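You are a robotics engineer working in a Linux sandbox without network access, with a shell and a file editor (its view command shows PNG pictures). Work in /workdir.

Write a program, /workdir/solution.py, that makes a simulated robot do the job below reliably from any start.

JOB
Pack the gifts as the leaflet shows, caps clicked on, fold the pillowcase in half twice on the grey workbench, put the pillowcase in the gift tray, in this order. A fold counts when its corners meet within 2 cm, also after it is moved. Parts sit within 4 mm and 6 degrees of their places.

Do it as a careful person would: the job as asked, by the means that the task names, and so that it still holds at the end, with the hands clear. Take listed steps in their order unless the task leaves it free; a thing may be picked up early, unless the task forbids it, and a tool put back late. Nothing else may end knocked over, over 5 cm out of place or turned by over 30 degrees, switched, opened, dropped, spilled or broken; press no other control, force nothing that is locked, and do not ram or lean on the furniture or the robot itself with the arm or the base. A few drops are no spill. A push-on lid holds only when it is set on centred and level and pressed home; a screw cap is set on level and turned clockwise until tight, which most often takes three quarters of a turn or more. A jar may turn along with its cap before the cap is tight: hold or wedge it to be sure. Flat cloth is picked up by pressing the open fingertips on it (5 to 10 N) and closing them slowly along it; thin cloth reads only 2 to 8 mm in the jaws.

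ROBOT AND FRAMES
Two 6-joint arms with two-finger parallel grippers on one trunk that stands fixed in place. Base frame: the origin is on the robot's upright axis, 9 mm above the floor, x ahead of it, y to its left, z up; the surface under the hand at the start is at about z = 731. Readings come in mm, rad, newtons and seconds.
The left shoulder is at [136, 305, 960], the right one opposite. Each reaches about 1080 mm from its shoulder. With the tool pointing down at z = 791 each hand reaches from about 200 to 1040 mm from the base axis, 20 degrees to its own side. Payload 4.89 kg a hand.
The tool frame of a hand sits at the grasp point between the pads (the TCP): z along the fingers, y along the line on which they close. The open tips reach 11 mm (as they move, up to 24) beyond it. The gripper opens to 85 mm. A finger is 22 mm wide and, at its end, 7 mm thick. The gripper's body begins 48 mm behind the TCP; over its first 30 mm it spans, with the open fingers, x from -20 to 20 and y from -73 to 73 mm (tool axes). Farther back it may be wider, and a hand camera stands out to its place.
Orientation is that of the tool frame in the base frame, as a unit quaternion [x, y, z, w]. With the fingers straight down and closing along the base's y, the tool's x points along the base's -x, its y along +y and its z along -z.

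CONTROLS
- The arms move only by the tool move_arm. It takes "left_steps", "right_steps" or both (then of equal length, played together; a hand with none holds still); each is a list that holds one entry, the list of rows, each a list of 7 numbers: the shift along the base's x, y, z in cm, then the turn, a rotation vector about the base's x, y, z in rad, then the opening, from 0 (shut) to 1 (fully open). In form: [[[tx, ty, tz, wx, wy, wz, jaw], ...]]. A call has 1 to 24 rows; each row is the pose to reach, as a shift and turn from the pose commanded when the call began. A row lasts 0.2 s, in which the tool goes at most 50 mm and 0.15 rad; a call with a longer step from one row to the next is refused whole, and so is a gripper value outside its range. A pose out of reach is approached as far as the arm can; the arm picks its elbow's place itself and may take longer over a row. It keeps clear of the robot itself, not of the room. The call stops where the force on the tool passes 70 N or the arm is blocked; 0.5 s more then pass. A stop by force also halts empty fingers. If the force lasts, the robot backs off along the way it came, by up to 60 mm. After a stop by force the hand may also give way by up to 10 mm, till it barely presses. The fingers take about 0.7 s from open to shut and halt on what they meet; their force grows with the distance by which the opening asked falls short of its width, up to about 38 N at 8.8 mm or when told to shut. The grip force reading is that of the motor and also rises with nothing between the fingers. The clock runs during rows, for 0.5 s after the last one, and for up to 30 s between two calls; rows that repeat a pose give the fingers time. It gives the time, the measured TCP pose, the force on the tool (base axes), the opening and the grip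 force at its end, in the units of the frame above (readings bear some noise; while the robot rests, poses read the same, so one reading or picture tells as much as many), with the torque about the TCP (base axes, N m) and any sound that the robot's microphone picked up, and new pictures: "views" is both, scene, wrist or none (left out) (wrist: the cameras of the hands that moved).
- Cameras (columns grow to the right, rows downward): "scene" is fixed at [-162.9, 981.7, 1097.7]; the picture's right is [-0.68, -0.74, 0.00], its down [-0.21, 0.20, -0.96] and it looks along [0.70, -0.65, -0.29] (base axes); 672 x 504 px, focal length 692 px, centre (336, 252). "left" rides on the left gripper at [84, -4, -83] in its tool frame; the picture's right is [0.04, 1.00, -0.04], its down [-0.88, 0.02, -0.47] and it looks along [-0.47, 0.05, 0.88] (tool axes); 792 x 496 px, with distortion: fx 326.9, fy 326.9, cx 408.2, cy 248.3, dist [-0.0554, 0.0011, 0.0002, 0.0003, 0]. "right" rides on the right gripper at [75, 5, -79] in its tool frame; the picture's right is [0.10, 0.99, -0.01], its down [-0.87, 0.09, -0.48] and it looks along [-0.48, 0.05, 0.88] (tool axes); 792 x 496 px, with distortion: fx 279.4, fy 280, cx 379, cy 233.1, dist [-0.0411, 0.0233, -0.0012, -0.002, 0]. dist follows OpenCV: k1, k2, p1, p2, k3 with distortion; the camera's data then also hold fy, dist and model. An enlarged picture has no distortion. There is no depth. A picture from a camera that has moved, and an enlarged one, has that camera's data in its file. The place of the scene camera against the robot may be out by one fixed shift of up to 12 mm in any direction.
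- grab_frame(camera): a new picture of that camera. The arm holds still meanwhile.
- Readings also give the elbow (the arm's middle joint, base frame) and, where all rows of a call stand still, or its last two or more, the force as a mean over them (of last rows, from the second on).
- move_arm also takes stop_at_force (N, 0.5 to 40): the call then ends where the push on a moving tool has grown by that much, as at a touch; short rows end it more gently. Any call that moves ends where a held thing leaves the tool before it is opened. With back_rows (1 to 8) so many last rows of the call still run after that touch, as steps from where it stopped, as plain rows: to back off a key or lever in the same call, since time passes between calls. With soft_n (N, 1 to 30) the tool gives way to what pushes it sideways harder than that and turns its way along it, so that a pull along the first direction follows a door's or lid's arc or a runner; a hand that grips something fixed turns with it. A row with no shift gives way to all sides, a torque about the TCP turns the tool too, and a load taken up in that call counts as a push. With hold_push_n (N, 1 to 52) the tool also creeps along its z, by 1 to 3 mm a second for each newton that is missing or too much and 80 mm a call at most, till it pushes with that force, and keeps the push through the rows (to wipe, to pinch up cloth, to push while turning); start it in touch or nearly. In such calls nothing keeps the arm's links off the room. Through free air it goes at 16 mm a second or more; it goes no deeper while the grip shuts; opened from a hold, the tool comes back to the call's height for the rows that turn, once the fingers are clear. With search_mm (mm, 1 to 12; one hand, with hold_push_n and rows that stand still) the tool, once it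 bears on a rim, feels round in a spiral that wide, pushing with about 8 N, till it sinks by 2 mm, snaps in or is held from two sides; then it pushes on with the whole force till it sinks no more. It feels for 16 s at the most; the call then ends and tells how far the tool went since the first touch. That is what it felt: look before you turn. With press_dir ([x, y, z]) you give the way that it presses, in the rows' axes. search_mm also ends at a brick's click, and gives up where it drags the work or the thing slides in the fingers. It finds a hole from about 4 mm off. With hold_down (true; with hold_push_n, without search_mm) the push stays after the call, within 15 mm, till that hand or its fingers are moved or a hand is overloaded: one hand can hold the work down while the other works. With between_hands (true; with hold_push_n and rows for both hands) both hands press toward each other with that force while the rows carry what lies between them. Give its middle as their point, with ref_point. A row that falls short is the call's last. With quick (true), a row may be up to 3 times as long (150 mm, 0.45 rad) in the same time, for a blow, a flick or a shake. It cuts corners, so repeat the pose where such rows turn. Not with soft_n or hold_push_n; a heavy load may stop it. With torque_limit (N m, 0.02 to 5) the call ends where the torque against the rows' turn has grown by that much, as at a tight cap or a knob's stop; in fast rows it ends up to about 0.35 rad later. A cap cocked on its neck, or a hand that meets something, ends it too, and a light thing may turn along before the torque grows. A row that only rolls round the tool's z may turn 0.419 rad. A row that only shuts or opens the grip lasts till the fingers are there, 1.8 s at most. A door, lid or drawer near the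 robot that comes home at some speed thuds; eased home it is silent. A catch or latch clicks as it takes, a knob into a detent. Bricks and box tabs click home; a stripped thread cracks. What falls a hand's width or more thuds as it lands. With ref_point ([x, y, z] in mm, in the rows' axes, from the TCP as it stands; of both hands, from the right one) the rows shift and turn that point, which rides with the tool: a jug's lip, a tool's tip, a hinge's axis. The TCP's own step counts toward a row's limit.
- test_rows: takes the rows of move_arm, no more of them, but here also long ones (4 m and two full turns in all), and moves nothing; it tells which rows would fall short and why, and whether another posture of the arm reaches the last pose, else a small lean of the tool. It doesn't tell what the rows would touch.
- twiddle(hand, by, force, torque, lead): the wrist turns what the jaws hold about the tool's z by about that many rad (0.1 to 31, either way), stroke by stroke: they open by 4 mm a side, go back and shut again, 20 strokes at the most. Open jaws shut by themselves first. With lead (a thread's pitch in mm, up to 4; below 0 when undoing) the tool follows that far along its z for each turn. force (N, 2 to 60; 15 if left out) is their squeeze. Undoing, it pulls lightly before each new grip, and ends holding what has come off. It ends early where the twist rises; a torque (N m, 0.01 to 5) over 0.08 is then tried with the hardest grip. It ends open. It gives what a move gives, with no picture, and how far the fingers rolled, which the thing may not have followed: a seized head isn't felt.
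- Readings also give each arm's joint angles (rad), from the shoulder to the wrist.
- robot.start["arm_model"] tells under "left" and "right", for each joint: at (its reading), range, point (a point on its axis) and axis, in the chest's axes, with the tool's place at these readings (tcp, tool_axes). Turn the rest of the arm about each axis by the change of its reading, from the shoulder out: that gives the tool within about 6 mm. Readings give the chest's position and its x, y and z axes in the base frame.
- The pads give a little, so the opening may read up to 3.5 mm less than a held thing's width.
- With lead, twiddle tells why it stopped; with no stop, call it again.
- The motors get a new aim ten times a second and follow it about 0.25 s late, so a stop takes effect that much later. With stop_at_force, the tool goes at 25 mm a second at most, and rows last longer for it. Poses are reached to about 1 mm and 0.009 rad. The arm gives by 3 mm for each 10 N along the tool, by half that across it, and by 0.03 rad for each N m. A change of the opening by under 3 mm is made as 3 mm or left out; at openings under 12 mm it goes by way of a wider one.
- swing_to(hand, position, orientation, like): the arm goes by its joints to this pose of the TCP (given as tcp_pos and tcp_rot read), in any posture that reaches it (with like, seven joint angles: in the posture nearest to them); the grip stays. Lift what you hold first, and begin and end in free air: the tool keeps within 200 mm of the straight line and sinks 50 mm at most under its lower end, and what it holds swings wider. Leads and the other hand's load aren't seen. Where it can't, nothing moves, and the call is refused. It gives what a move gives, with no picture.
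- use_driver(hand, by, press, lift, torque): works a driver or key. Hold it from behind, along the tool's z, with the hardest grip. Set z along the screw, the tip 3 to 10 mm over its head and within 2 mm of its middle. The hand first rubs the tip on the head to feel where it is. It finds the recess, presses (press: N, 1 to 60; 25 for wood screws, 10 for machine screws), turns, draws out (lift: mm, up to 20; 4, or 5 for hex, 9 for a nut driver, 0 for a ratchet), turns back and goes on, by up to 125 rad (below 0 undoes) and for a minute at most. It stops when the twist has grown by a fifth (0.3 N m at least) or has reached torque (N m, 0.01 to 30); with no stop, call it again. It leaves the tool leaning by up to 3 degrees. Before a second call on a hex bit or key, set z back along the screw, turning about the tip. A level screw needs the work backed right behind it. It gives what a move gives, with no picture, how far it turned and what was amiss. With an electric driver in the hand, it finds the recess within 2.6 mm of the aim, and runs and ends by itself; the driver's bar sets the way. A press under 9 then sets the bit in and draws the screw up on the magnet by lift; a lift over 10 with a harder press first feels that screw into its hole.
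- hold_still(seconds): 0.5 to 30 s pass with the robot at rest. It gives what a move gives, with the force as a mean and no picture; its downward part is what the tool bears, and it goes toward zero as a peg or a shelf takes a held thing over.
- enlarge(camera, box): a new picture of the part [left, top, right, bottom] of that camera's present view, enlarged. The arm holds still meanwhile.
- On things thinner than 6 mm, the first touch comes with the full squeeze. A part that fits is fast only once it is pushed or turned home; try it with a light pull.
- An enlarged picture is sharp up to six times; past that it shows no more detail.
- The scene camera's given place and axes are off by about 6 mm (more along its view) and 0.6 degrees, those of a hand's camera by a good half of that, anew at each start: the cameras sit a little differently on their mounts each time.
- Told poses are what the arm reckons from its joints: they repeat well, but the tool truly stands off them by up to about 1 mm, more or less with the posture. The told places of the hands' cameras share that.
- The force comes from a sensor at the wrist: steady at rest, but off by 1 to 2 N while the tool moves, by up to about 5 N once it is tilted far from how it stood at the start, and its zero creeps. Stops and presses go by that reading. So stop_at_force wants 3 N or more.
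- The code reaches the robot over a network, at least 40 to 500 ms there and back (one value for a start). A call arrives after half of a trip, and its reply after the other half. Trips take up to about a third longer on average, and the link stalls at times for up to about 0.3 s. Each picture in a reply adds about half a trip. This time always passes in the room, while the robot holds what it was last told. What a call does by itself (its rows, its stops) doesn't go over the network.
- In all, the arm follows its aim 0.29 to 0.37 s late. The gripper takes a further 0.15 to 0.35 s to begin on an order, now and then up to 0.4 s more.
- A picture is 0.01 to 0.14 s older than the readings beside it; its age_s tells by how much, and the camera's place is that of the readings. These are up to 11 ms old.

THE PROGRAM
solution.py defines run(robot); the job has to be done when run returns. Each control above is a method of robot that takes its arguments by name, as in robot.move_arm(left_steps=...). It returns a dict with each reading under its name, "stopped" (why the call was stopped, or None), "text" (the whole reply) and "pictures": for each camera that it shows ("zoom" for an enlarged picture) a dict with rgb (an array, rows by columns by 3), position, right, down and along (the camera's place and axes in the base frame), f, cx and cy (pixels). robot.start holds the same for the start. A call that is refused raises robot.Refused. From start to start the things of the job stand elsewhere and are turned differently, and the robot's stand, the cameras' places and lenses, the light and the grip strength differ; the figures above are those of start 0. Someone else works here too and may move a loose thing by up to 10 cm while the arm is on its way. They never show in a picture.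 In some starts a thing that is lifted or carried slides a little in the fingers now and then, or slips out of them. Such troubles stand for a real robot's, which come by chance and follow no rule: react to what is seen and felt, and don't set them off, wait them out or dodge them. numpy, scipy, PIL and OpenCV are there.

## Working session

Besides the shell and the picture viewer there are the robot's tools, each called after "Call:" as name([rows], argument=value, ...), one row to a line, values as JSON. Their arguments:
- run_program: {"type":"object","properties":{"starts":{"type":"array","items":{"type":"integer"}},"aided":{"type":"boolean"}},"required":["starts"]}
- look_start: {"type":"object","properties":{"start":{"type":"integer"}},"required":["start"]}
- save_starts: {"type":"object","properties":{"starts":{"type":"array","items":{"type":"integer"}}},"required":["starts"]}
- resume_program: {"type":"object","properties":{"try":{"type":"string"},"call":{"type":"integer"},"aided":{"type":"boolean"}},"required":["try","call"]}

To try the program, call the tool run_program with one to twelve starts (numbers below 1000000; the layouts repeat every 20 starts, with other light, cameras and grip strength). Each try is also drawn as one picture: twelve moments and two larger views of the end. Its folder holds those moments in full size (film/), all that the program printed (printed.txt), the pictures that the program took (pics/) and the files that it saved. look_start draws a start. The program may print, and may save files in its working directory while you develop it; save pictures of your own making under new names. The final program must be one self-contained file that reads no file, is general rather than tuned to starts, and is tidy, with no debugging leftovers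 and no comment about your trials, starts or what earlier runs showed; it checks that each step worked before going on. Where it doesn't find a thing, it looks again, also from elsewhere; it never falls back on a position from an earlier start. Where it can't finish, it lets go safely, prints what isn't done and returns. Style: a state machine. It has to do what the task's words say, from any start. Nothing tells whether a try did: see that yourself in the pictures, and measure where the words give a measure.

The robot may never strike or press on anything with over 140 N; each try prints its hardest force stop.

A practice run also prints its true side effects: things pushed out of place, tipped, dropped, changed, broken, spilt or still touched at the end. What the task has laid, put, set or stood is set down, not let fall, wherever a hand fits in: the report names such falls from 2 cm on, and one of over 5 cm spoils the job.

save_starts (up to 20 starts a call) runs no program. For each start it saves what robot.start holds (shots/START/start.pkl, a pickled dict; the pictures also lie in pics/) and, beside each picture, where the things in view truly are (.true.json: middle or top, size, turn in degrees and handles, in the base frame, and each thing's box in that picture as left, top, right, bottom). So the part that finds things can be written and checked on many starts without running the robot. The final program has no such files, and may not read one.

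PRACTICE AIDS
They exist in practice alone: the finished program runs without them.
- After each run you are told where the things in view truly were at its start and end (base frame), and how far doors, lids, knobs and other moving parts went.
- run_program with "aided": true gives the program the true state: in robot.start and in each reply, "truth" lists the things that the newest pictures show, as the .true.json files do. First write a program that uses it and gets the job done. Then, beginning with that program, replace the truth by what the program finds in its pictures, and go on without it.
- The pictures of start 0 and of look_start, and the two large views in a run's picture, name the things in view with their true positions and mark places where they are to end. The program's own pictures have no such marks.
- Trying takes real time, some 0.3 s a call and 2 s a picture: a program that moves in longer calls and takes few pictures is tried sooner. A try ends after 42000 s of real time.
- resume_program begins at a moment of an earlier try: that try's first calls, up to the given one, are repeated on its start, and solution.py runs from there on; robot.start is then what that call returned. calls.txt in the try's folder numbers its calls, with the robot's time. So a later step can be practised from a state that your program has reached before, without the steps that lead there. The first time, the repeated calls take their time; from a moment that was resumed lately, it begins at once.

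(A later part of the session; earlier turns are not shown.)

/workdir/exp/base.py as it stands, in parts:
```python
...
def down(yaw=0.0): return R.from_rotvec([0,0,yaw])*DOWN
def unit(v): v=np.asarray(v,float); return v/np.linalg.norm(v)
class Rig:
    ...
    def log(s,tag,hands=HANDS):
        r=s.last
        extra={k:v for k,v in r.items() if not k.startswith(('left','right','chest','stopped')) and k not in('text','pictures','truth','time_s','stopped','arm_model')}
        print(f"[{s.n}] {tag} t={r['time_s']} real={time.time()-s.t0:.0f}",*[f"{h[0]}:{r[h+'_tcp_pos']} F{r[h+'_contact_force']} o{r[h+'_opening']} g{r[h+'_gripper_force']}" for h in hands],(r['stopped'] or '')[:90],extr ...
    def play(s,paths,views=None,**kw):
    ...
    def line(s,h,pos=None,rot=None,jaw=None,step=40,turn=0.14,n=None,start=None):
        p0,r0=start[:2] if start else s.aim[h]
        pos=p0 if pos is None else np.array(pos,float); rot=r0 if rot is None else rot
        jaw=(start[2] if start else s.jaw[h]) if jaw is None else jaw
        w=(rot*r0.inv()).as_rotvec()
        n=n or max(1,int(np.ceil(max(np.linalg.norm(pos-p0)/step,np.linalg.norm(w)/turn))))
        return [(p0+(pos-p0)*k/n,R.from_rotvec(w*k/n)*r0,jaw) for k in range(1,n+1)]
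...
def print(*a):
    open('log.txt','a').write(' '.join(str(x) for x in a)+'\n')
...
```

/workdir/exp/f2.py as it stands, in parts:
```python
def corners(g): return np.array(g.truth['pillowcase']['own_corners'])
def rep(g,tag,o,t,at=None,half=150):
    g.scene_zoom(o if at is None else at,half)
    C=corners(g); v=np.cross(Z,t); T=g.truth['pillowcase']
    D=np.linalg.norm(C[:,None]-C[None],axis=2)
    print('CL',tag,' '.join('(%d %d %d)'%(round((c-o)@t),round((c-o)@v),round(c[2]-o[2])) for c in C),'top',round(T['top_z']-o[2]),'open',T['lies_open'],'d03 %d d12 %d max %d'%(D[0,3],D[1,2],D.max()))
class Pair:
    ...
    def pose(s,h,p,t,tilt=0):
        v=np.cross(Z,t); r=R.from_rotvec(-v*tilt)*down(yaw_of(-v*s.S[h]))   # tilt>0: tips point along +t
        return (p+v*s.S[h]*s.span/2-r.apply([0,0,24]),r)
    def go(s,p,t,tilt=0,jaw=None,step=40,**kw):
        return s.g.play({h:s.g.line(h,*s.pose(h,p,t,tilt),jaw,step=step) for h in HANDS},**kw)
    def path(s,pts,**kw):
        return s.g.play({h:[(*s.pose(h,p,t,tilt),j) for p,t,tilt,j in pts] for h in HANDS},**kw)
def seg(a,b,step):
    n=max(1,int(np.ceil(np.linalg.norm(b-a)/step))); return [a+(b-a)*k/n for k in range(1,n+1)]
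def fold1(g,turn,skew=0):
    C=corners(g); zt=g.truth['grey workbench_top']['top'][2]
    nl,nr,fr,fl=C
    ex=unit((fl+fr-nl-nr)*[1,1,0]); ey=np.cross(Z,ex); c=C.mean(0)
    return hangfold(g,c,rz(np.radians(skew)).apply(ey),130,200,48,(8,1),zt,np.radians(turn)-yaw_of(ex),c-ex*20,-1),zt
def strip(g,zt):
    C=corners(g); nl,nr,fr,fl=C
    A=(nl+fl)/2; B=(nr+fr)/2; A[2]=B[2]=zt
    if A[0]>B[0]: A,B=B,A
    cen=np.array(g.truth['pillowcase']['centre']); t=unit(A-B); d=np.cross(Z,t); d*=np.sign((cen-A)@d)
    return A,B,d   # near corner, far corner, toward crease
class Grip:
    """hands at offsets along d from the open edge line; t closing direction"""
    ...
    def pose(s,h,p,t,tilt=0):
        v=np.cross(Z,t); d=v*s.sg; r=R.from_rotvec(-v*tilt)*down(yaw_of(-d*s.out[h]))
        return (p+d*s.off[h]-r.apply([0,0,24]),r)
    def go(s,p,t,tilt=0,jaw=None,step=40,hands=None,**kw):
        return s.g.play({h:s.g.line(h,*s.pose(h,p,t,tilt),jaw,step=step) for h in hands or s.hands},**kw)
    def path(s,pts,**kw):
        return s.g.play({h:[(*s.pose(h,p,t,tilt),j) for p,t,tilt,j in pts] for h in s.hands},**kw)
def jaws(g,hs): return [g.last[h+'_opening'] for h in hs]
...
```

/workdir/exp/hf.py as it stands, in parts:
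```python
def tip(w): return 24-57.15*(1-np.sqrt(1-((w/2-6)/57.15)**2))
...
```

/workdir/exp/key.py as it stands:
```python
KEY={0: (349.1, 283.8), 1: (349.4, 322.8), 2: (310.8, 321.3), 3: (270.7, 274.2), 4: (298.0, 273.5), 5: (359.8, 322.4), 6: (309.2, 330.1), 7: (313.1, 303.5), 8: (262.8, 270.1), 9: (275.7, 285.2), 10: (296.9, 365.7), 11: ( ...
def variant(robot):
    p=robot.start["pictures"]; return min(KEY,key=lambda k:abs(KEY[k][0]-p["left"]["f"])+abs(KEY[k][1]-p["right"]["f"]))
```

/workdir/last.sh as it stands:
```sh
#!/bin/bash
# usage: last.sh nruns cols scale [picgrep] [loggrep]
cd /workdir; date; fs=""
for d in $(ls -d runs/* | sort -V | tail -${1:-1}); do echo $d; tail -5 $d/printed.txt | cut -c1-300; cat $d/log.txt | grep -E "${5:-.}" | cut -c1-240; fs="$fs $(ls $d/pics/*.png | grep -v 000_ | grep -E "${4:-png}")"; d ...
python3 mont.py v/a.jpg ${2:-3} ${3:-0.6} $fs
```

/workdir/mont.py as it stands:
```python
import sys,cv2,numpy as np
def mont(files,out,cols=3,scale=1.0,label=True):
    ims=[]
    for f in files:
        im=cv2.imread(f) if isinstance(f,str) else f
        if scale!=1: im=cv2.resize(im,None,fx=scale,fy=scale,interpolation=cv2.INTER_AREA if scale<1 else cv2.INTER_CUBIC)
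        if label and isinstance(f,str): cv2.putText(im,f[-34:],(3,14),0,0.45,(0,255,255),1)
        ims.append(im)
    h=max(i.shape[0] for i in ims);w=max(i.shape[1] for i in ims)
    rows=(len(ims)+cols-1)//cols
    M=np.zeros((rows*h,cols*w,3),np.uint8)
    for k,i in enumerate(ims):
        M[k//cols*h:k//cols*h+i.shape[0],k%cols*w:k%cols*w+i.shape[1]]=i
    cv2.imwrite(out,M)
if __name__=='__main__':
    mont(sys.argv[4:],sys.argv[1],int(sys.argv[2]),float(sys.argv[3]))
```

Call:
run_program(starts=[1008,1028,1048,1068,1088,1108,1128,1148,1168,1188,1208,1228], aided=true)

```text
start 1008: the program ran to its end; ended at 85 s after 37 calls; force stops 0; side effects: none; picture: runs/017_start1008/film.png
truly, at the start (base frame, mm): pillow mist bottle middle [598.0, 461.0, 810.0], turned 132.0 degrees; sleep balm jar middle [416.0, 514.0, 777.0], turned -55.0 degrees; lavender oil bottle middle [451.0, 429.0, 798.0], turned -88.0 degrees; white spray cap middle [553.0, 418.0, 772.0], turned -125.0 degrees; balm lid middle [656.0, 378.0, 766.0], turned 75.0 degrees; pillowcase middle [612.0, 130.0, 750.0], its own corners [[399.0, 278.0, 750.0], [412.0, -23.0, 750.0], [815.0, -11.0, 752.0], [802.0, 290.0, 750.0]], 100% lying open; grey workbench top [787.0, 110.0, 750.0], turned -87.0 degrees; gift tray top [570.0, -237.0, 753.0], turned -87.0 degrees; small gift board middle [560.0, 448.0, 754.0], turned -95.0 degrees; gift tray middle [610.0, -235.0, 769.0], turned -87.0 degrees
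truly, at the end (base frame, mm): pillow mist bottle middle [598.0, 461.0, 810.0], turned 132.0 degrees; sleep balm jar middle [416.0, 514.0, 777.0], turned -55.0 degrees; lavender oil bottle middle [451.0, 429.0, 798.0], turned -88.0 degrees; white spray cap middle [553.0, 418.0, 772.0], turned -125.0 degrees; balm lid middle [656.0, 378.0, 766.0], turned 75.0 degrees; pillowcase middle [566.0, 147.0, 764.0], its own corners [[690.0, 135.0, 757.0], [638.0, 145.0, 751.0], [648.0, 65.0, 750.0], [633.0, 61.0, 754.0]], 27% lying open; grey workbench top [787.0, 110.0, 750.0], turned -87.0 degrees; gift tray top [570.0, -237.0, 753.0], turned -87.0 degrees; small gift board middle [560.0, 448.0, 754.0], turned -95.0 degrees; gift tray middle [610.0, -235.0, 769.0], turned -87.0 degrees

start 1028: the program ran to its end; ended at 84 s after 39 calls; force stops 0; side effects: none; picture: runs/017_start1028/film.png
truly, at the start (base frame, mm): pillow mist bottle middle [598.0, 461.0, 810.0], turned 132.0 degrees; sleep balm jar middle [416.0, 514.0, 777.0], turned -55.0 degrees; lavender oil bottle middle [451.0, 429.0, 798.0], turned -88.0 degrees; white spray cap middle [553.0, 418.0, 772.0], turned -125.0 degrees; balm lid middle [656.0, 378.0, 766.0], turned 75.0 degrees; pillowcase middle [612.0, 130.0, 750.0], its own corners [[399.0, 278.0, 750.0], [412.0, -23.0, 750.0], [815.0, -11.0, 752.0], [802.0, 290.0, 750.0]], 100% lying open; grey workbench top [787.0, 110.0, 750.0], turned -87.0 degrees; gift tray top [570.0, -237.0, 753.0], turned -87.0 degrees; small gift board middle [560.0, 448.0, 754.0], turned -95.0 degrees; gift tray middle [610.0, -235.0, 769.0], turned -87.0 degrees
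truly, at the end (base frame, mm): pillow mist bottle middle [598.0, 461.0, 810.0], turned 132.0 degrees; sleep balm jar middle [416.0, 514.0, 777.0], turned -55.0 degrees; lavender oil bottle middle [451.0, 429.0, 798.0], turned -88.0 degrees; white spray cap middle [553.0, 418.0, 772.0], turned -125.0 degrees; balm lid middle [656.0, 378.0, 766.0], turned 75.0 degrees; pillowcase middle [560.0, 158.0, 757.0], its own corners [[668.0, 141.0, 752.0], [670.0, 139.0, 750.0], [651.0, 75.0, 750.0], [642.0, 77.0, 753.0]], 27% lying open; grey workbench top [787.0, 110.0, 750.0], turned -87.0 degrees; gift tray top [570.0, -237.0, 753.0], turned -87.0 degrees; small gift board middle [560.0, 448.0, 754.0], turned -95.0 degrees; gift tray middle [610.0, -235.0, 769.0], turned -87.0 degrees

start 1048: the program ran to its end; ended at 90 s after 36 calls; force stops 0; side effects: none; picture: runs/017_start1048/film.png
truly, at the start (base frame, mm): pillow mist bottle middle [598.0, 461.0, 810.0], turned 132.0 degrees; sleep balm jar middle [416.0, 514.0, 777.0], turned -55.0 degrees; lavender oil bottle middle [451.0, 429.0, 798.0], turned -88.0 degrees; white spray cap middle [553.0, 418.0, 772.0], turned -125.0 degrees; balm lid middle [656.0, 378.0, 766.0], turned 75.0 degrees; pillowcase middle [612.0, 130.0, 750.0], its own corners [[399.0, 278.0, 750.0], [412.0, -23.0, 750.0], [815.0, -11.0, 752.0], [802.0, 290.0, 750.0]], 100% lying open; grey workbench top [787.0, 110.0, 750.0], turned -87.0 degrees; gift tray top [570.0, -237.0, 753.0], turned -87.0 degrees; small gift board middle [560.0, 448.0, 754.0], turned -95.0 degrees; gift tray middle [610.0, -235.0, 769.0], turned -87.0 degrees
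truly, at the end (base frame, mm): pillow mist bottle middle [598.0, 461.0, 810.0], turned 132.0 degrees; sleep balm jar middle [416.0, 514.0, 777.0], turned -55.0 degrees; lavender oil bottle middle [451.0, 429.0, 798.0], turned -88.0 degrees; white spray cap middle [553.0, 418.0, 772.0], turned -125.0 degrees; balm lid middle [656.0, 378.0, 766.0], turned 75.0 degrees; pillowcase middle [553.0, 134.0, 758.0], its own corners [[648.0, 62.0, 752.0], [643.0, 67.0, 751.0], [638.0, 63.0, 750.0], [635.0, 67.0, 756.0]], 23% lying open; grey workbench top [787.0, 110.0, 750.0], turned -87.0 degrees; gift tray top [570.0, -237.0, 753.0], turned -87.0 degrees; small gift board middle [560.0, 448.0, 754.0], turned -95.0 degrees; gift tray middle [610.0, -235.0, 769.0], turned -87.0 degrees

start 1068: the program ran to its end; ended at 93 s after 36 calls; force stops 0; side effects: none; picture: runs/017_start1068/film.png
truly, at the start (base frame, mm): pillow mist bottle middle [598.0, 461.0, 810.0], turned 132.0 degrees; sleep balm jar middle [416.0, 514.0, 777.0], turned -55.0 degrees; lavender oil bottle middle [451.0, 429.0, 798.0], turned -88.0 degrees; white spray cap middle [553.0, 418.0, 772.0], turned -125.0 degrees; balm lid middle [656.0, 378.0, 766.0], turned 75.0 degrees; pillowcase middle [612.0, 130.0, 750.0], its own corners [[399.0, 278.0, 750.0], [412.0, -23.0, 750.0], [815.0, -11.0, 752.0], [802.0, 290.0, 750.0]], 100% lying open; grey workbench top [787.0, 110.0, 750.0], turned -87.0 degrees; gift tray top [570.0, -237.0, 753.0], turned -87.0 degrees; small gift board middle [560.0, 448.0, 754.0], turned -95.0 degrees; gift tray middle [610.0, -235.0, 769.0], turned -87.0 degrees
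truly, at the end (base frame, mm): pillow mist bottle middle [598.0, 461.0, 810.0], turned 132.0 degrees; sleep balm jar middle [416.0, 514.0, 777.0], turned -55.0 degrees; lavender oil bottle middle [451.0, 429.0, 798.0], turned -88.0 degrees; white spray cap middle [553.0, 418.0, 772.0], turned -125.0 degrees; balm lid middle [656.0, 378.0, 766.0], turned 75.0 degrees; pillowcase middle [549.0, 136.0, 757.0], its own corners [[661.0, 78.0, 750.0], [644.0, 67.0, 750.0], [634.0, 59.0, 750.0], [645.0, 77.0, 756.0]], 25% lying open; grey workbench top [787.0, 110.0, 750.0], turned -87.0 degrees; gift tray top [570.0, -237.0, 753.0], turned -87.0 degrees; small gift board middle [560.0, 448.0, 754.0], turned -95.0 degrees; gift tray middle [610.0, -235.0, 769.0], turned -87.0 degrees

start 1088: the program ran to its end; ended at 88 s after 37 calls; force stops 0; side effects: none; picture: runs/017_start1088/film.png
truly, at the start (base frame, mm): pillow mist bottle middle [598.0, 461.0, 810.0], turned 132.0 degrees; sleep balm jar middle [416.0, 514.0, 777.0], turned -55.0 degrees; lavender oil bottle middle [451.0, 429.0, 798.0], turned -88.0 degrees; white spray cap middle [553.0, 418.0, 772.0], turned -125.0 degrees; balm lid middle [656.0, 378.0, 766.0], turned 75.0 degrees; pillowcase middle [612.0, 130.0, 750.0], its own corners [[399.0, 278.0, 750.0], [412.0, -23.0, 750.0], [815.0, -11.0, 752.0], [802.0, 290.0, 750.0]], 100% lying open; grey workbench top [787.0, 110.0, 750.0], turned -87.0 degrees; gift tray top [570.0, -237.0, 753.0], turned -87.0 degrees; small gift board middle [560.0, 448.0, 754.0], turned -95.0 degrees; gift tray middle [610.0, -235.0, 769.0], turned -87.0 degrees; gift set leaflet middle [1027.0, -101.0, 891.0], turned -85.0 degrees
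truly, at the end (base frame, mm): pillow mist bottle middle [598.0, 461.0, 810.0], turned 132.0 degrees; sleep balm jar middle [416.0, 514.0, 777.0], turned -55.0 degrees; lavender oil bottle middle [451.0, 429.0, 798.0], turned -88.0 degrees; white spray cap middle [553.0, 418.0, 772.0], turned -125.0 degrees; balm lid middle [656.0, 378.0, 766.0], turned 75.0 degrees; pillowcase middle [582.0, 162.0, 770.0], its own corners [[660.0, 162.0, 750.0], [580.0, 125.0, 750.0], [644.0, 116.0, 783.0], [622.0, 145.0, 772.0]], 15% lying open; grey workbench top [787.0, 110.0, 750.0], turned -87.0 degrees; gift tray top [570.0, -237.0, 753.0], turned -87.0 degrees; small gift board middle [560.0, 448.0, 754.0], turned -95.0 degrees; gift tray middle [610.0, -235.0, 769.0], turned -87.0 degrees

start 1108: the program ran to its end; ended at 91 s after 36 calls; force stops 0; side effects: none; picture: runs/017_start1108/film.png
truly, at the start (base frame, mm): pillow mist bottle middle [598.0, 461.0, 810.0], turned 132.0 degrees; sleep balm jar middle [416.0, 514.0, 777.0], turned -55.0 degrees; lavender oil bottle middle [451.0, 429.0, 798.0], turned -88.0 degrees; white spray cap middle [553.0, 418.0, 772.0], turned -125.0 degrees; balm lid middle [656.0, 378.0, 766.0], turned 75.0 degrees; pillowcase middle [612.0, 130.0, 750.0], its own corners [[399.0, 278.0, 750.0], [412.0, -23.0, 750.0], [815.0, -11.0, 752.0], [802.0, 290.0, 750.0]], 100% lying open; grey workbench top [787.0, 110.0, 750.0], turned -87.0 degrees; gift tray top [570.0, -237.0, 753.0], turned -87.0 degrees; small gift board middle [560.0, 448.0, 754.0], turned -95.0 degrees; gift tray middle [610.0, -235.0, 769.0], turned -87.0 degrees
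truly, at the end (base frame, mm): pillow mist bottle middle [598.0, 461.0, 810.0], turned 132.0 degrees; sleep balm jar middle [416.0, 514.0, 777.0], turned -55.0 degrees; lavender oil bottle middle [451.0, 429.0, 798.0], turned -88.0 degrees; white spray cap middle [553.0, 418.0, 772.0], turned -125.0 degrees; balm lid middle [656.0, 378.0, 766.0], turned 75.0 degrees; pillowcase middle [549.0, 141.0, 758.0], its own corners [[651.0, 82.0, 753.0], [651.0, 80.0, 750.0], [638.0, 53.0, 750.0], [636.0, 83.0, 757.0]], 26% lying open; grey workbench top [787.0, 110.0, 750.0], turned -87.0 degrees; gift tray top [570.0, -237.0, 753.0], turned -87.0 degrees; small gift board middle [560.0, 448.0, 754.0], turned -95.0 degrees; gift tray middle [610.0, -235.0, 769.0], turned -87.0 degrees

start 1128: the program ran to its end; ended at 91 s after 37 calls; force stops 0; side effects: none; picture: runs/017_start1128/film.png
truly, at the start (base frame, mm): pillow mist bottle middle [598.0, 461.0, 810.0], turned 132.0 degrees; sleep balm jar middle [416.0, 514.0, 777.0], turned -55.0 degrees; lavender oil bottle middle [451.0, 429.0, 798.0], turned -88.0 degrees; white spray cap middle [553.0, 418.0, 772.0], turned -125.0 degrees; balm lid middle [656.0, 378.0, 766.0], turned 75.0 degrees; pillowcase middle [612.0, 130.0, 750.0], its own corners [[399.0, 278.0, 750.0], [412.0, -23.0, 750.0], [815.0, -11.0, 752.0], [802.0, 290.0, 750.0]], 100% lying open; grey workbench top [787.0, 110.0, 750.0], turned -87.0 degrees; gift tray top [570.0, -237.0, 753.0], turned -87.0 degrees; small gift board middle [560.0, 448.0, 754.0], turned -95.0 degrees; gift tray middle [610.0, -235.0, 769.0], turned -87.0 degrees
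truly, at the end (base frame, mm): pillow mist bottle middle [598.0, 461.0, 810.0], turned 132.0 degrees; sleep balm jar middle [416.0, 514.0, 777.0], turned -55.0 degrees; lavender oil bottle middle [451.0, 429.0, 798.0], turned -88.0 degrees; white spray cap middle [553.0, 418.0, 772.0], turned -125.0 degrees; balm lid middle [656.0, 378.0, 766.0], turned 75.0 degrees; pillowcase middle [586.0, 156.0, 764.0], its own corners [[658.0, 88.0, 754.0], [683.0, 122.0, 750.0], [658.0, 89.0, 750.0], [622.0, 60.0, 755.0]], 27% lying open; grey workbench top [787.0, 110.0, 750.0], turned -87.0 degrees; gift tray top [570.0, -237.0, 753.0], turned -87.0 degrees; small gift board middle [560.0, 448.0, 754.0], turned -95.0 degrees; gift tray middle [610.0, -235.0, 769.0], turned -87.0 degrees

start 1148: the program ran to its end; ended at 86 s after 39 calls; force stops 0; side effects: none; picture: runs/017_start1148/film.png
truly, at the start (base frame, mm): pillow mist bottle middle [598.0, 461.0, 810.0], turned 132.0 degrees; sleep balm jar middle [416.0, 514.0, 777.0], turned -55.0 degrees; lavender oil bottle middle [451.0, 429.0, 798.0], turned -88.0 degrees; white spray cap middle [553.0, 418.0, 772.0], turned -125.0 degrees; balm lid middle [656.0, 378.0, 766.0], turned 75.0 degrees; pillowcase middle [612.0, 130.0, 750.0], its own corners [[399.0, 278.0, 750.0], [412.0, -23.0, 750.0], [815.0, -11.0, 752.0], [802.0, 290.0, 750.0]], 100% lying open; grey workbench top [787.0, 110.0, 750.0], turned -87.0 degrees; gift tray top [570.0, -237.0, 753.0], turned -87.0 degrees; small gift board middle [560.0, 448.0, 754.0], turned -95.0 degrees; gift tray middle [610.0, -235.0, 769.0], turned -87.0 degrees
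truly, at the end (base frame, mm): pillow mist bottle middle [598.0, 461.0, 810.0], turned 132.0 degrees; sleep balm jar middle [416.0, 514.0, 777.0], turned -55.0 degrees; lavender oil bottle middle [451.0, 429.0, 798.0], turned -88.0 degrees; white spray cap middle [553.0, 418.0, 772.0], turned -125.0 degrees; balm lid middle [656.0, 378.0, 766.0], turned 75.0 degrees; pillowcase middle [574.0, 158.0, 757.0], its own corners [[688.0, 160.0, 752.0], [691.0, 154.0, 750.0], [645.0, 59.0, 750.0], [640.0, 74.0, 752.0]], 25% lying open; grey workbench top [787.0, 110.0, 750.0], turned -87.0 degrees; gift tray top [570.0, -237.0, 753.0], turned -87.0 degrees; small gift board middle [560.0, 448.0, 754.0], turned -95.0 degrees; gift tray middle [610.0, -235.0, 769.0], turned -87.0 degrees

start 1168: the program ran to its end; ended at 78 s after 34 calls; force stops 0; side effects: none; picture: runs/017_start1168/film.png
truly, at the start (base frame, mm): pillow mist bottle middle [598.0, 461.0, 810.0], turned 132.0 degrees; sleep balm jar middle [416.0, 514.0, 777.0], turned -55.0 degrees; lavender oil bottle middle [451.0, 429.0, 798.0], turned -88.0 degrees; white spray cap middle [553.0, 418.0, 772.0], turned -125.0 degrees; balm lid middle [656.0, 378.0, 766.0], turned 75.0 degrees; pillowcase middle [612.0, 130.0, 750.0], its own corners [[399.0, 278.0, 750.0], [412.0, -23.0, 750.0], [815.0, -11.0, 752.0], [802.0, 290.0, 750.0]], 100% lying open; grey workbench top [787.0, 110.0, 750.0], turned -87.0 degrees; gift tray top [570.0, -237.0, 753.0], turned -87.0 degrees; gift tray middle [610.0, -235.0, 769.0], turned -87.0 degrees; small gift board middle [560.0, 448.0, 754.0], turned -95.0 degrees; gift set leaflet middle [1027.0, -101.0, 891.0], turned -85.0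 degrees
truly, at the end (base frame, mm): pillow mist bottle middle [598.0, 461.0, 810.0], turned 132.0 degrees; sleep balm jar middle [416.0, 514.0, 777.0], turned -55.0 degrees; lavender oil bottle middle [451.0, 429.0, 798.0], turned -88.0 degrees; white spray cap middle [553.0, 418.0, 772.0], turned -125.0 degrees; balm lid middle [656.0, 378.0, 766.0], turned 75.0 degrees; pillowcase middle [558.0, 138.0, 758.0], its own corners [[659.0, 71.0, 754.0], [657.0, 80.0, 752.0], [659.0, 76.0, 750.0], [644.0, 63.0, 756.0]], 26% lying open; grey workbench top [787.0, 110.0, 750.0], turned -87.0 degrees; gift tray top [570.0, -237.0, 753.0], turned -87.0 degrees; small gift board middle [560.0, 448.0, 754.0], turned -95.0 degrees; gift tray middle [610.0, -235.0, 769.0], turned -87.0 degrees

start 1188: the program ran to its end; ended at 90 s after 39 calls; force stops 0; side effects: none; picture: runs/017_start1188/film.png
truly, at the start (base frame, mm): pillow mist bottle middle [598.0, 461.0, 810.0], turned 132.0 degrees; sleep balm jar middle [416.0, 514.0, 777.0], turned -55.0 degrees; lavender oil bottle middle [451.0, 429.0, 798.0], turned -88.0 degrees; white spray cap middle [553.0, 418.0, 772.0], turned -125.0 degrees; balm lid middle [656.0, 378.0, 766.0], turned 75.0 degrees; pillowcase middle [612.0, 130.0, 750.0], its own corners [[399.0, 278.0, 750.0], [412.0, -23.0, 750.0], [815.0, -11.0, 752.0], [802.0, 290.0, 750.0]], 100% lying open; grey workbench top [787.0, 110.0, 750.0], turned -87.0 degrees; gift tray top [570.0, -237.0, 753.0], turned -87.0 degrees; small gift board middle [560.0, 448.0, 754.0], turned -95.0 degrees; gift tray middle [610.0, -235.0, 769.0], turned -87.0 degrees
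truly, at the end (base frame, mm): pillow mist bottle middle [598.0, 461.0, 810.0], turned 132.0 degrees; sleep balm jar middle [416.0, 514.0, 777.0], turned -55.0 degrees; lavender oil bottle middle [451.0, 429.0, 798.0], turned -88.0 degrees; white spray cap middle [553.0, 418.0, 772.0], turned -125.0 degrees; balm lid middle [656.0, 378.0, 766.0], turned 75.0 degrees; pillowcase middle [560.0, 144.0, 761.0], its own corners [[673.0, 113.0, 750.0], [650.0, 89.0, 752.0], [656.0, 88.0, 750.0], [639.0, 84.0, 755.0]], 20% lying open; grey workbench top [787.0, 110.0, 750.0], turned -87.0 degrees; gift tray top [570.0, -237.0, 753.0], turned -87.0 degrees; small gift board middle [560.0, 448.0, 754.0], turned -95.0 degrees; gift tray middle [610.0, -235.0, 769.0], turned -87.0 degrees

start 1208: the program ran to its end; ended at 84 s after 35 calls; force stops 0; side effects: none; picture: runs/017_start1208/film.png
truly, at the start (base frame, mm): pillow mist bottle middle [598.0, 461.0, 810.0], turned 132.0 degrees; sleep balm jar middle [416.0, 514.0, 777.0], turned -55.0 degrees; lavender oil bottle middle [451.0, 429.0, 798.0], turned -88.0 degrees; white spray cap middle [553.0, 418.0, 772.0], turned -125.0 degrees; balm lid middle [656.0, 378.0, 766.0], turned 75.0 degrees; pillowcase middle [612.0, 130.0, 750.0], its own corners [[399.0, 278.0, 750.0], [412.0, -23.0, 750.0], [815.0, -11.0, 752.0], [802.0, 290.0, 750.0]], 100% lying open; grey workbench top [787.0, 110.0, 750.0], turned -87.0 degrees; gift tray top [570.0, -237.0, 753.0], turned -87.0 degrees; small gift board middle [560.0, 448.0, 754.0], turned -95.0 degrees; gift tray middle [610.0, -235.0, 769.0], turned -87.0 degrees
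truly, at the end (base frame, mm): pillow mist bottle middle [598.0, 461.0, 810.0], turned 132.0 degrees; sleep balm jar middle [416.0, 514.0, 777.0], turned -55.0 degrees; lavender oil bottle middle [451.0, 429.0, 798.0], turned -88.0 degrees; white spray cap middle [553.0, 418.0, 772.0], turned -125.0 degrees; balm lid middle [656.0, 378.0, 766.0], turned 75.0 degrees; pillowcase middle [564.0, 137.0, 759.0], its own corners [[654.0, 71.0, 750.0], [670.0, 116.0, 750.0], [650.0, 121.0, 750.0], [639.0, 68.0, 752.0]], 25% lying open; grey workbench top [787.0, 110.0, 750.0], turned -87.0 degrees; small gift board middle [560.0, 448.0, 754.0], turned -95.0 degrees; gift tray middle [610.0, -235.0, 769.0], turned -87.0 degrees

start 1228: the program ran to its end; ended at 90 s after 35 calls; force stops 0; side effects: none; picture: runs/017_start1228/film.png
truly, at the start (base frame, mm): pillow mist bottle middle [598.0, 461.0, 810.0], turned 132.0 degrees; sleep balm jar middle [416.0, 514.0, 777.0], turned -55.0 degrees; lavender oil bottle middle [451.0, 429.0, 798.0], turned -88.0 degrees; white spray cap middle [553.0, 418.0, 772.0], turned -125.0 degrees; balm lid middle [656.0, 378.0, 766.0], turned 75.0 degrees; pillowcase middle [612.0, 130.0, 750.0], its own corners [[399.0, 278.0, 750.0], [412.0, -23.0, 750.0], [815.0, -11.0, 752.0], [802.0, 290.0, 750.0]], 100% lying open; grey workbench top [787.0, 110.0, 750.0], turned -87.0 degrees; gift tray top [570.0, -237.0, 753.0], turned -87.0 degrees; small gift board middle [560.0, 448.0, 754.0], turned -95.0 degrees; gift tray middle [610.0, -235.0, 769.0], turned -87.0 degrees
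truly, at the end (base frame, mm): pillow mist bottle middle [598.0, 461.0, 810.0], turned 132.0 degrees; sleep balm jar middle [416.0, 514.0, 777.0], turned -55.0 degrees; lavender oil bottle middle [451.0, 429.0, 798.0], turned -88.0 degrees; white spray cap middle [553.0, 418.0, 772.0], turned -125.0 degrees; balm lid middle [656.0, 378.0, 766.0], turned 75.0 degrees; pillowcase middle [584.0, 145.0, 758.0], its own corners [[648.0, 140.0, 753.0], [687.0, 123.0, 751.0], [678.0, 96.0, 757.0], [633.0, 154.0, 759.0]], 21% lying open; grey workbench top [787.0, 110.0, 750.0], turned -87.0 degrees; small gift board middle [560.0, 448.0, 754.0], turned -95.0 degrees
```

```bash
cd /workdir && ./last.sh 12 8 0.34 zoom "VAR|CL |STOP"
```

```text
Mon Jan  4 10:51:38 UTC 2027
runs/017_start1008
VAR 0 (1, (60, 10, 3, (25, 160), 0, 0.5), (70, 8, (95,), -5))
CL f1 top-bottom [(5, 1), (6, -3)]
CL f2 jaws [[10.9, 4.5], [10.9, 3.2], [10.9, 3.2], [10.9, 3.2], [10.9, 3.2], [10.9, 3.2]]
CL f2 hang (-49 -57 0) (60 -65 0) (34 -10 19) (-10 -25 29) top 172 open 0.16 d03 57 d12 63 max 108
CL f2 done (-177 -58 0) (-113 -77 1) (-119 -6 0) (-116 -5 3) top 38 open 0.29 d03 81 d12 71 max 81
CL ca jaws [[11.2], [9.9], [9.9]]
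CL ca done (-133 -45 7) (-88 -74 1) (-68 4 0) (-53 3 4) top 48 open 0.27 d03 93 d12 80 max 93
runs/017_start1028
VAR 1 (-1, (60, 10, 3, (25, 160), 1, 0.5), (70, 8, (25, 160), -5))
CL f1 top-bottom [(5, 2), (5, -2)]
CL f2 jaws [[11.2, 9.7], [11.2, 9.1], [11.2, 4.0], [11.2, 4.0], [11.2, 4.0], [11.2, 4.0]]
CL f2 hang (30 -50 0) (30 -49 2) (26 -11 15) (-8 -10 26) top 177 open 0.1 d03 61 d12 41 max 61
CL f2 done (-166 -60 0) (-158 -58 0) (-126 -8 0) (-123 -8 2) top 22 open 0.31 d03 67 d12 59 max 67
CL ca jaws [[6.1, 7.6], [4.4, 7.6], [4.4, 7.2]]
CL ca done (-105 -62 2) (-106 -59 0) (-66 -6 0) (-59 -11 3) top 35 open 0.27 d03 69 d12 66 max 69
runs/017_start1048
VAR 2 (1, (70, 10, 3, (25, 160), 0, 0.5), (70, 8, (70,), -5))
CL f1 top-bottom [(7, 2), (7, -2)]
CL f2 jaws [[10.0, 5.9], [9.7, 5.1], [10.0, 3.2], [4.9, 3.2], [4.9, 3.2]]
CL f2 hang (13 -8 25) (21 -11 25) (24 -7 31) (1 -12 41) top 178 open 0.09 d03 20 d12 7 max 25
CL f2 done (-122 -4 2) (-119 -9 1) (-108 -5 0) (-107 -5 6) top 32 open 0.26 d03 15 d12 12 max 15
CL ca jaws [[5.1], [4.9], [4.9]]
CL ca done (-84 7 2) (-81 1 1) (-75 3 0) (-74 -2 6) top 40 open 0.23 d03 14 d12 6 max 14
runs/017_start1068
VAR 3 (-1, (70, 10, 3, (25, 160), 1, 0.5), (60, 8, (25, 160), -5))
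CL f1 top-bottom [(4, 3), (4, -2)]
CL f2 jaws [[3.8, 5.1], [3.8, 3.2], [3.8, 3.2]]
CL f2 hang (-12 -7 13) (11 -5 30) (13 -1 32) (-12 -11 28) top 181 open 0.09 d03 15 d12 4 max 32
CL f2 done (-135 -6 0) (-114 -6 0) (-107 -1 0) (-122 -10 6) top 27 open 0.28 d03 15 d12 8 max 28
CL ca jaws [[6.4, 12.2], [6.4, 11.2], [6.4, 11.2]]
CL ca done (-106 -5 0) (-86 0 0) (-74 4 0) (-90 -10 6) top 38 open 0.25 d03 17 d12 12 max 33
runs/017_start1088
VAR 4 (1, (65, 10, 3, (35, 185), 0, 0.5), (85, 8, (95,), -20))
CL f1 top-bottom [(6, 1), (7, -2)]
CL f2 jaws [[9.9, 7.6], [9.7, 7.1], [9.7, 6.9], [9.2, 3.2], [8.5, 3.2], [8.1, 3.2]]
CL f2 hang (9 -82 0) (62 -64 0) (33 4 31) (3 -19 34) top 177 open 0.13 d03 71 d12 79 max 93
CL f2 done (-167 -101 0) (-110 -65 0) (-89 -3 0) (-115 -19 4) top 42 open 0.29 d03 96 d12 65 max 124
CL ca jaws [[9.2], [8.1], [7.6]]
CL ca done (-134 -82 0) (-46 -77 0) (-102 -45 33) (-92 -80 22) top 65 open 0.15 d03 47 d12 72 max 88
runs/017_start1108
VAR 5 (-1, (65, 10, 3, (35, 185), 1, 0.5), (85, 8, (25, 160), -20))
CL f1 top-bottom [(3, 2), (3, -3)]
CL f2 jaws [[3.6, 4.8], [3.6, 4.8], [3.6, 4.8]]
CL f2 hang (-35 -20 19) (-2 -5 19) (4 10 36) (-48 -19 39) top 178 open 0.14 d03 23 d12 23 max 58
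CL f2 done (-135 -13 1) (-125 -9 0) (-103 11 0) (-122 -14 6) top 38 open 0.28 d03 13 d12 29 max 39
CL ca jaws [[7.6, 11.6], [7.6, 10.8], [7.6, 10.4]]
CL ca done (-99 -12 3) (-98 -10 0) (-77 11 0) (-85 -18 7) top 47 open 0.26 d03 15 d12 29 max 31
runs/017_start1128
VAR 6 (2, (65, 6, 3, (15, 148), 0, 0.5), (70, 4, (95,), -5))
CL f1 top-bottom [(7, 1), (7, -1)]
CL f2 jaws [[11.8, 4.4], [11.5, 3.7], [11.1, 3.7], [10.4, 3.7], [10.4, 3.7], [10.4, 3.7]]
CL f2 hang (31 -53 0) (55 -56 0) (15 5 26) (-10 -9 34) top 177 open 0.13 d03 68 d12 77 max 86
CL f2 done (-165 -50 0) (-182 -65 0) (-119 3 0) (-117 -6 3) top 33 open 0.33 d03 65 d12 92 max 92
CL ca jaws [[5.2], [4.8], [4.8]]
CL ca done (-70 -12 4) (-106 -34 0) (-70 -13 0) (-26 -1 5) top 56 open 0.27 d03 45 d12 41 max 87
runs/017_start1148
VAR 7 (-2, (65, 6, 3, (15, 148), 1, 0.5), (70, 4, (25, 160), -5))
CL f1 top-bottom [(6, 2), (5, -3)]
CL f2 jaws [[12.1, 3.6], [12.1, 3.6], [12.1, 3.6], [12.1, 3.6], [12.1, 3.6], [12.1, 3.6]]
CL f2 hang (-4 -46 0) (9 -63 0) (20 -14 12) (-15 -14 24) top 175 open 0.09 d03 41 d12 51 max 59
CL f2 done (-167 -74 0) (-149 -92 0) (-127 -11 0) (-125 -14 2) top 30 open 0.28 d03 73 d12 83 max 83
CL ca jaws [[4.3, 11.2], [4.3, 4.0], [4.3, 4.0]]
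CL ca done (-131 -75 2) (-132 -68 0) (-58 7 0) (-58 -9 2) top 36 open 0.25 d03 98 d12 105 max 109
runs/017_start1168
VAR 8 (1, (75, 6, 6, (25, 160), 0, 0.5), (70, 8, (95,), 10))
CL f1 top-bottom [(6, 0), (6, -2)]
CL f2 jaws [[3.9, 9.8], [3.9, 3.5], [3.9, 3.5]]
CL f2 hang (-11 -3 27) (38 2 35) (43 4 38) (-23 -3 43) top 180 open 0.15 d03 19 d12 6 max 66
CL f2 done (-119 2 4) (-113 -3 1) (-108 2 0) (-110 1 7) top 29 open 0.27 d03 9 d12 7 max 11
CL ca jaws [[11.7], [11.3], [10.1]]
CL ca done (-85 3 4) (-86 -6 2) (-86 -1 0) (-68 5 6) top 35 open 0.26 d03 17 d12 4 max 21
runs/017_start1188
VAR 9 (-1, (75, 6, 6, (25, 160), 1, 0.5), (70, 8, (25, 160), 10))
CL f1 top-bottom [(5, 2), (5, -3)]
CL f2 jaws [[3.6, 8.8], [3.6, 8.4], [3.6, 6.8], [3.6, 7.2], [3.6, 7.6], [3.6, 7.2]]
CL f2 hang (-24 -21 0) (7 -5 28) (18 2 33) (-19 -11 32) top 183 open 0.1 d03 33 d12 13 max 58
CL f2 done (-149 -17 0) (-114 -8 1) (-105 0 0) (-117 -9 5) top 28 open 0.29 d03 32 d12 12 max 46
CL ca jaws [[14.8, 9.6], [14.4, 8.0], [14.4, 6.0]]
CL ca done (-106 -33 0) (-76 -19 2) (-81 -16 0) (-64 -18 5) top 45 open 0.2 d03 44 d12 6 max 44
runs/017_start1208
VAR 10 (1, (70, 10, 3, (90,), 0, 0.5), (70, 8, (90,), -5))
CL f1 top-bottom [(8, 2), (8, -3)]
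CL f2 jaws [[3.3], [3.3], [3.3]]
CL f2 hang (-35 -58 13) (7 -26 0) (-3 -33 5) (-39 -65 29) top 176 open 0.11 d03 17 d12 13 max 66
CL f2 done (-111 3 0) (-140 -19 0) (-122 -15 0) (-92 4 2) top 38 open 0.29 d03 18 d12 18 max 53
CL ca jaws [[7.6], [6.9], [6.3]]
CL ca done (-91 1 0) (-123 -35 0) (-106 -47 0) (-76 -2 2) top 36 open 0.25 d03 15 d12 20 max 57
runs/017_start1228
VAR 11 (-1, (70, 10, 3, (110,), 0, 0.5), (70, 8, (110,), -5))
CL f1 top-bottom [(7, 1), (7, -1)]
CL f2 jaws [[6.1], [2.7], [2.7]]
CL f2 hang (-24 -86 3) (12 -35 0) (12 -41 2) (-25 -93 17) top 176 open 0.1 d03 15 d12 6 max 70
CL f2 done (-129 -57 8) (-140 -29 0) (-132 -33 0) (-116 -83 9) top 40 open 0.22 d03 29 d12 9 max 59
CL ca jaws [[6.1], [5.3], [5.3]]
CL ca done (-100 -67 3) (-130 -38 1) (-113 -16 7) (-90 -86 9) top 32 open 0.21 d03 21 d12 29 max 73
```

View /workdir/v/a.jpg

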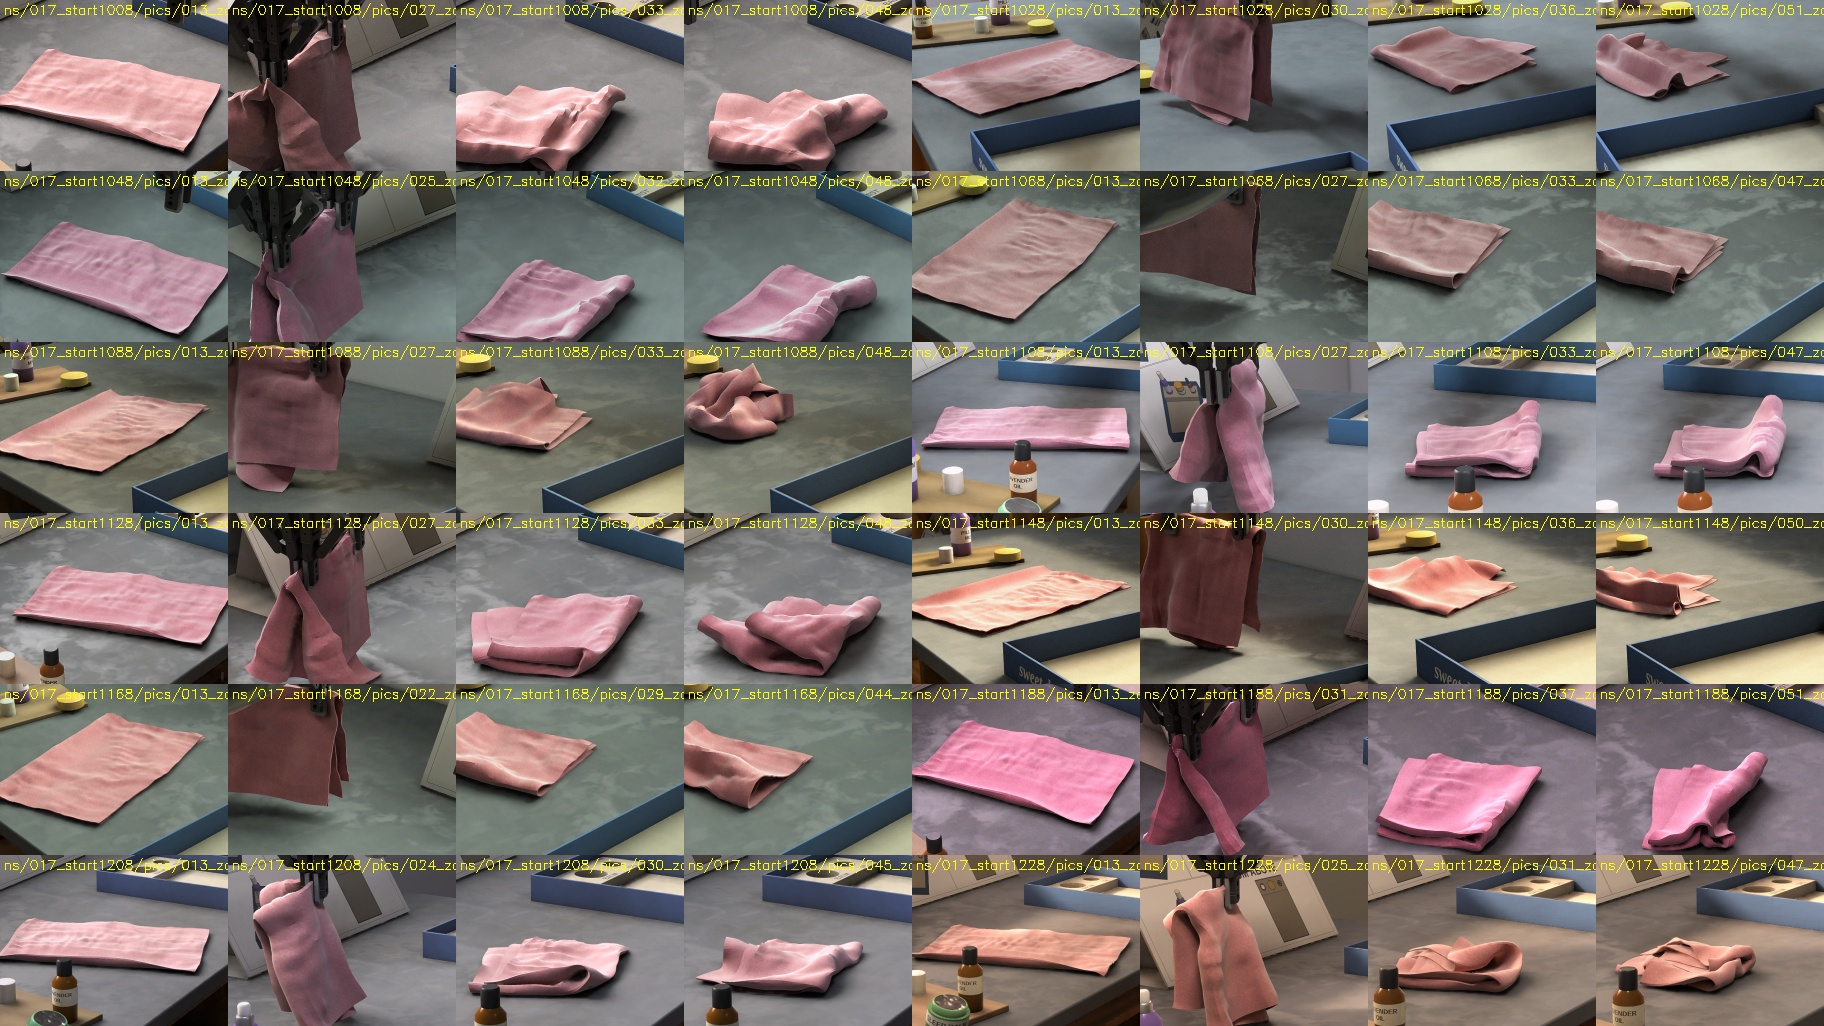

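```bash
cd /workdir && cat > exp/f3.py <<'E'
def gather(g,P,p,t,w,F,n,pin=0):
    # pin: hand moves by pin*w/2 along t while closing
    P.go(p+Z*(tip(w)-24+12),t,jaw=w,step=25)
    g.play({h:[(*g.aim[h],w)]*5+[(g.aim[h][0]+t*pin*(w-j)/2,g.aim[h][1],j) for j in np.linspace(w,0,n+1)[1:]] for h in P.hands},hold_push_n=F); g.log('pinch')
    g.play({h:g.line(h,g.aim[h][0]+Z*(4+F*.4),step=10) for h in P.hands})
    for h in P.hands: g.aim[h]=g.pose(h)
    return jaws(g,P.hands)
def lay(g,P,p,t,drop,ratio,fw,tilt,low,tag):
    top=p+Z*drop; beg=top-t*(drop*ratio-fw); end=p+t*fw+Z*low
    P.path([(q,t,0,0) for q in seg(p+Z*10,top,25)+seg(top,beg,25)]); J=jaws(g,P.hands)
    P.path([(beg+(end-beg)*s,t,-tilt*s,0) for s in np.linspace(0,1,17)[1:]])
    P.path([(end+Z*5,t,-tilt,30)]*3+[(end+Z*(5+10*s)+t*25*s,t,-tilt,30) for s in (.33,.66,1)]+[(end+Z*200,t,0,30)])
    rep(g,tag+' done %s'%J,end-Z*low,t,end-t*50-Z*10); return end-Z*low
def fold2(g,zt,off,stages,F,n,offs,tilt=.5):
    A,B,d=strip(g,zt); t=unit(A-B); p=(A+B)/2+t*off
    P=Grip(g,t,d,offs); P.go(p+Z*200,t); P.go(p+Z*100,t,jaw=stages[0]); J=[]
    for w in stages:
        if w<0 and J[-1][0]<6: break
        if J: P.go(p+Z*10,t,jaw=abs(w))
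        J.append(gather(g,P,p,t,abs(w),F,n if not J else 3))
    print('CL f2 jaws',J)
    if len(J)>1: rep(g,'f2 pleat',p,t,half=110)
    return lay(g,P,p,t,150,1.4,60,tilt,14,'f2'),t,d
def carry(g,end,t,d,w,F,a,inset,pin,tilt,drop=140):
    C=corners(g).mean(0); spine=end+t*((C-end)@t+142); p=spine-t*(inset+w/2)
    p=p+d*((C-p)@d)
    P=Grip(g,t,d,(a,)); g.go('left',[450,420,1050],down(0))
    P.go(p+Z*200,t); P.go(p+Z*100,t,jaw=w)
    gather(g,P,p,t,w,F,4,pin); p=p+t*pin*w/2
    rep(g,'ca pinch',p,t,p+d*90)
    return lay(g,P,p,t,drop,1.3,0,tilt,14,'ca')
E
cat > exp/c12.py <<'E'
def run(robot):
    g=Rig(robot); k=variant(robot)
    V=[((-3,(75,-45,-45),6,6,(25,160)),(70,8,70,-8,-1,.5)),
       ((-7,(75,-45,-45),6,6,(25,160)),(70,8,70,-8,-1,0)),
       ((-3,(60,50,-45),6,4,(25,160)),(55,8,70,-8,-1,.5)),
       ((-3,(60,50,-45),10,4,(25,160)),(55,8,90,-8,-1,.5)),
       ((-3,(70,60,-45),6,6,(25,160)),(85,8,90,-8,-1,.5)),
       ((-3,(70,40,-45),6,6,(25,160)),(70,4,90,-8,-1,.8)),
       ((-3,(75,-45,-45),4,6,(25,160)),(70,8,50,-8,-1,.5)),
       ((-3,(80,-45,-45),6,10,(25,160)),(70,14,90,-8,-1,.5)),
       ((0,(75,-45,-45),6,6,(25,160)),(70,8,70,-8,0,.5)),
       ((-3,(75,-45,-45),6,6,(40,175)),(85,8,70,-20,-1,.5)),
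       ((-3,(85,-45,-45),5,6,(25,160)),(60,8,80,-8,-.5,.8)),
       ((-3,(50,50,50),8,3,(25,160)),(70,8,90,-8,-1,.5))][k]
    print('VAR',k,V)
    o,zt=fold1(g,-70)
    end,t,d=fold2(g,zt,*V[0])
    carry(g,end,t,d,*V[1])
E
cat exp/base.py exp/key.py exp/hf.py exp/f2.py exp/f3.py exp/c12.py > solution.py
```

```text
(no output)
```

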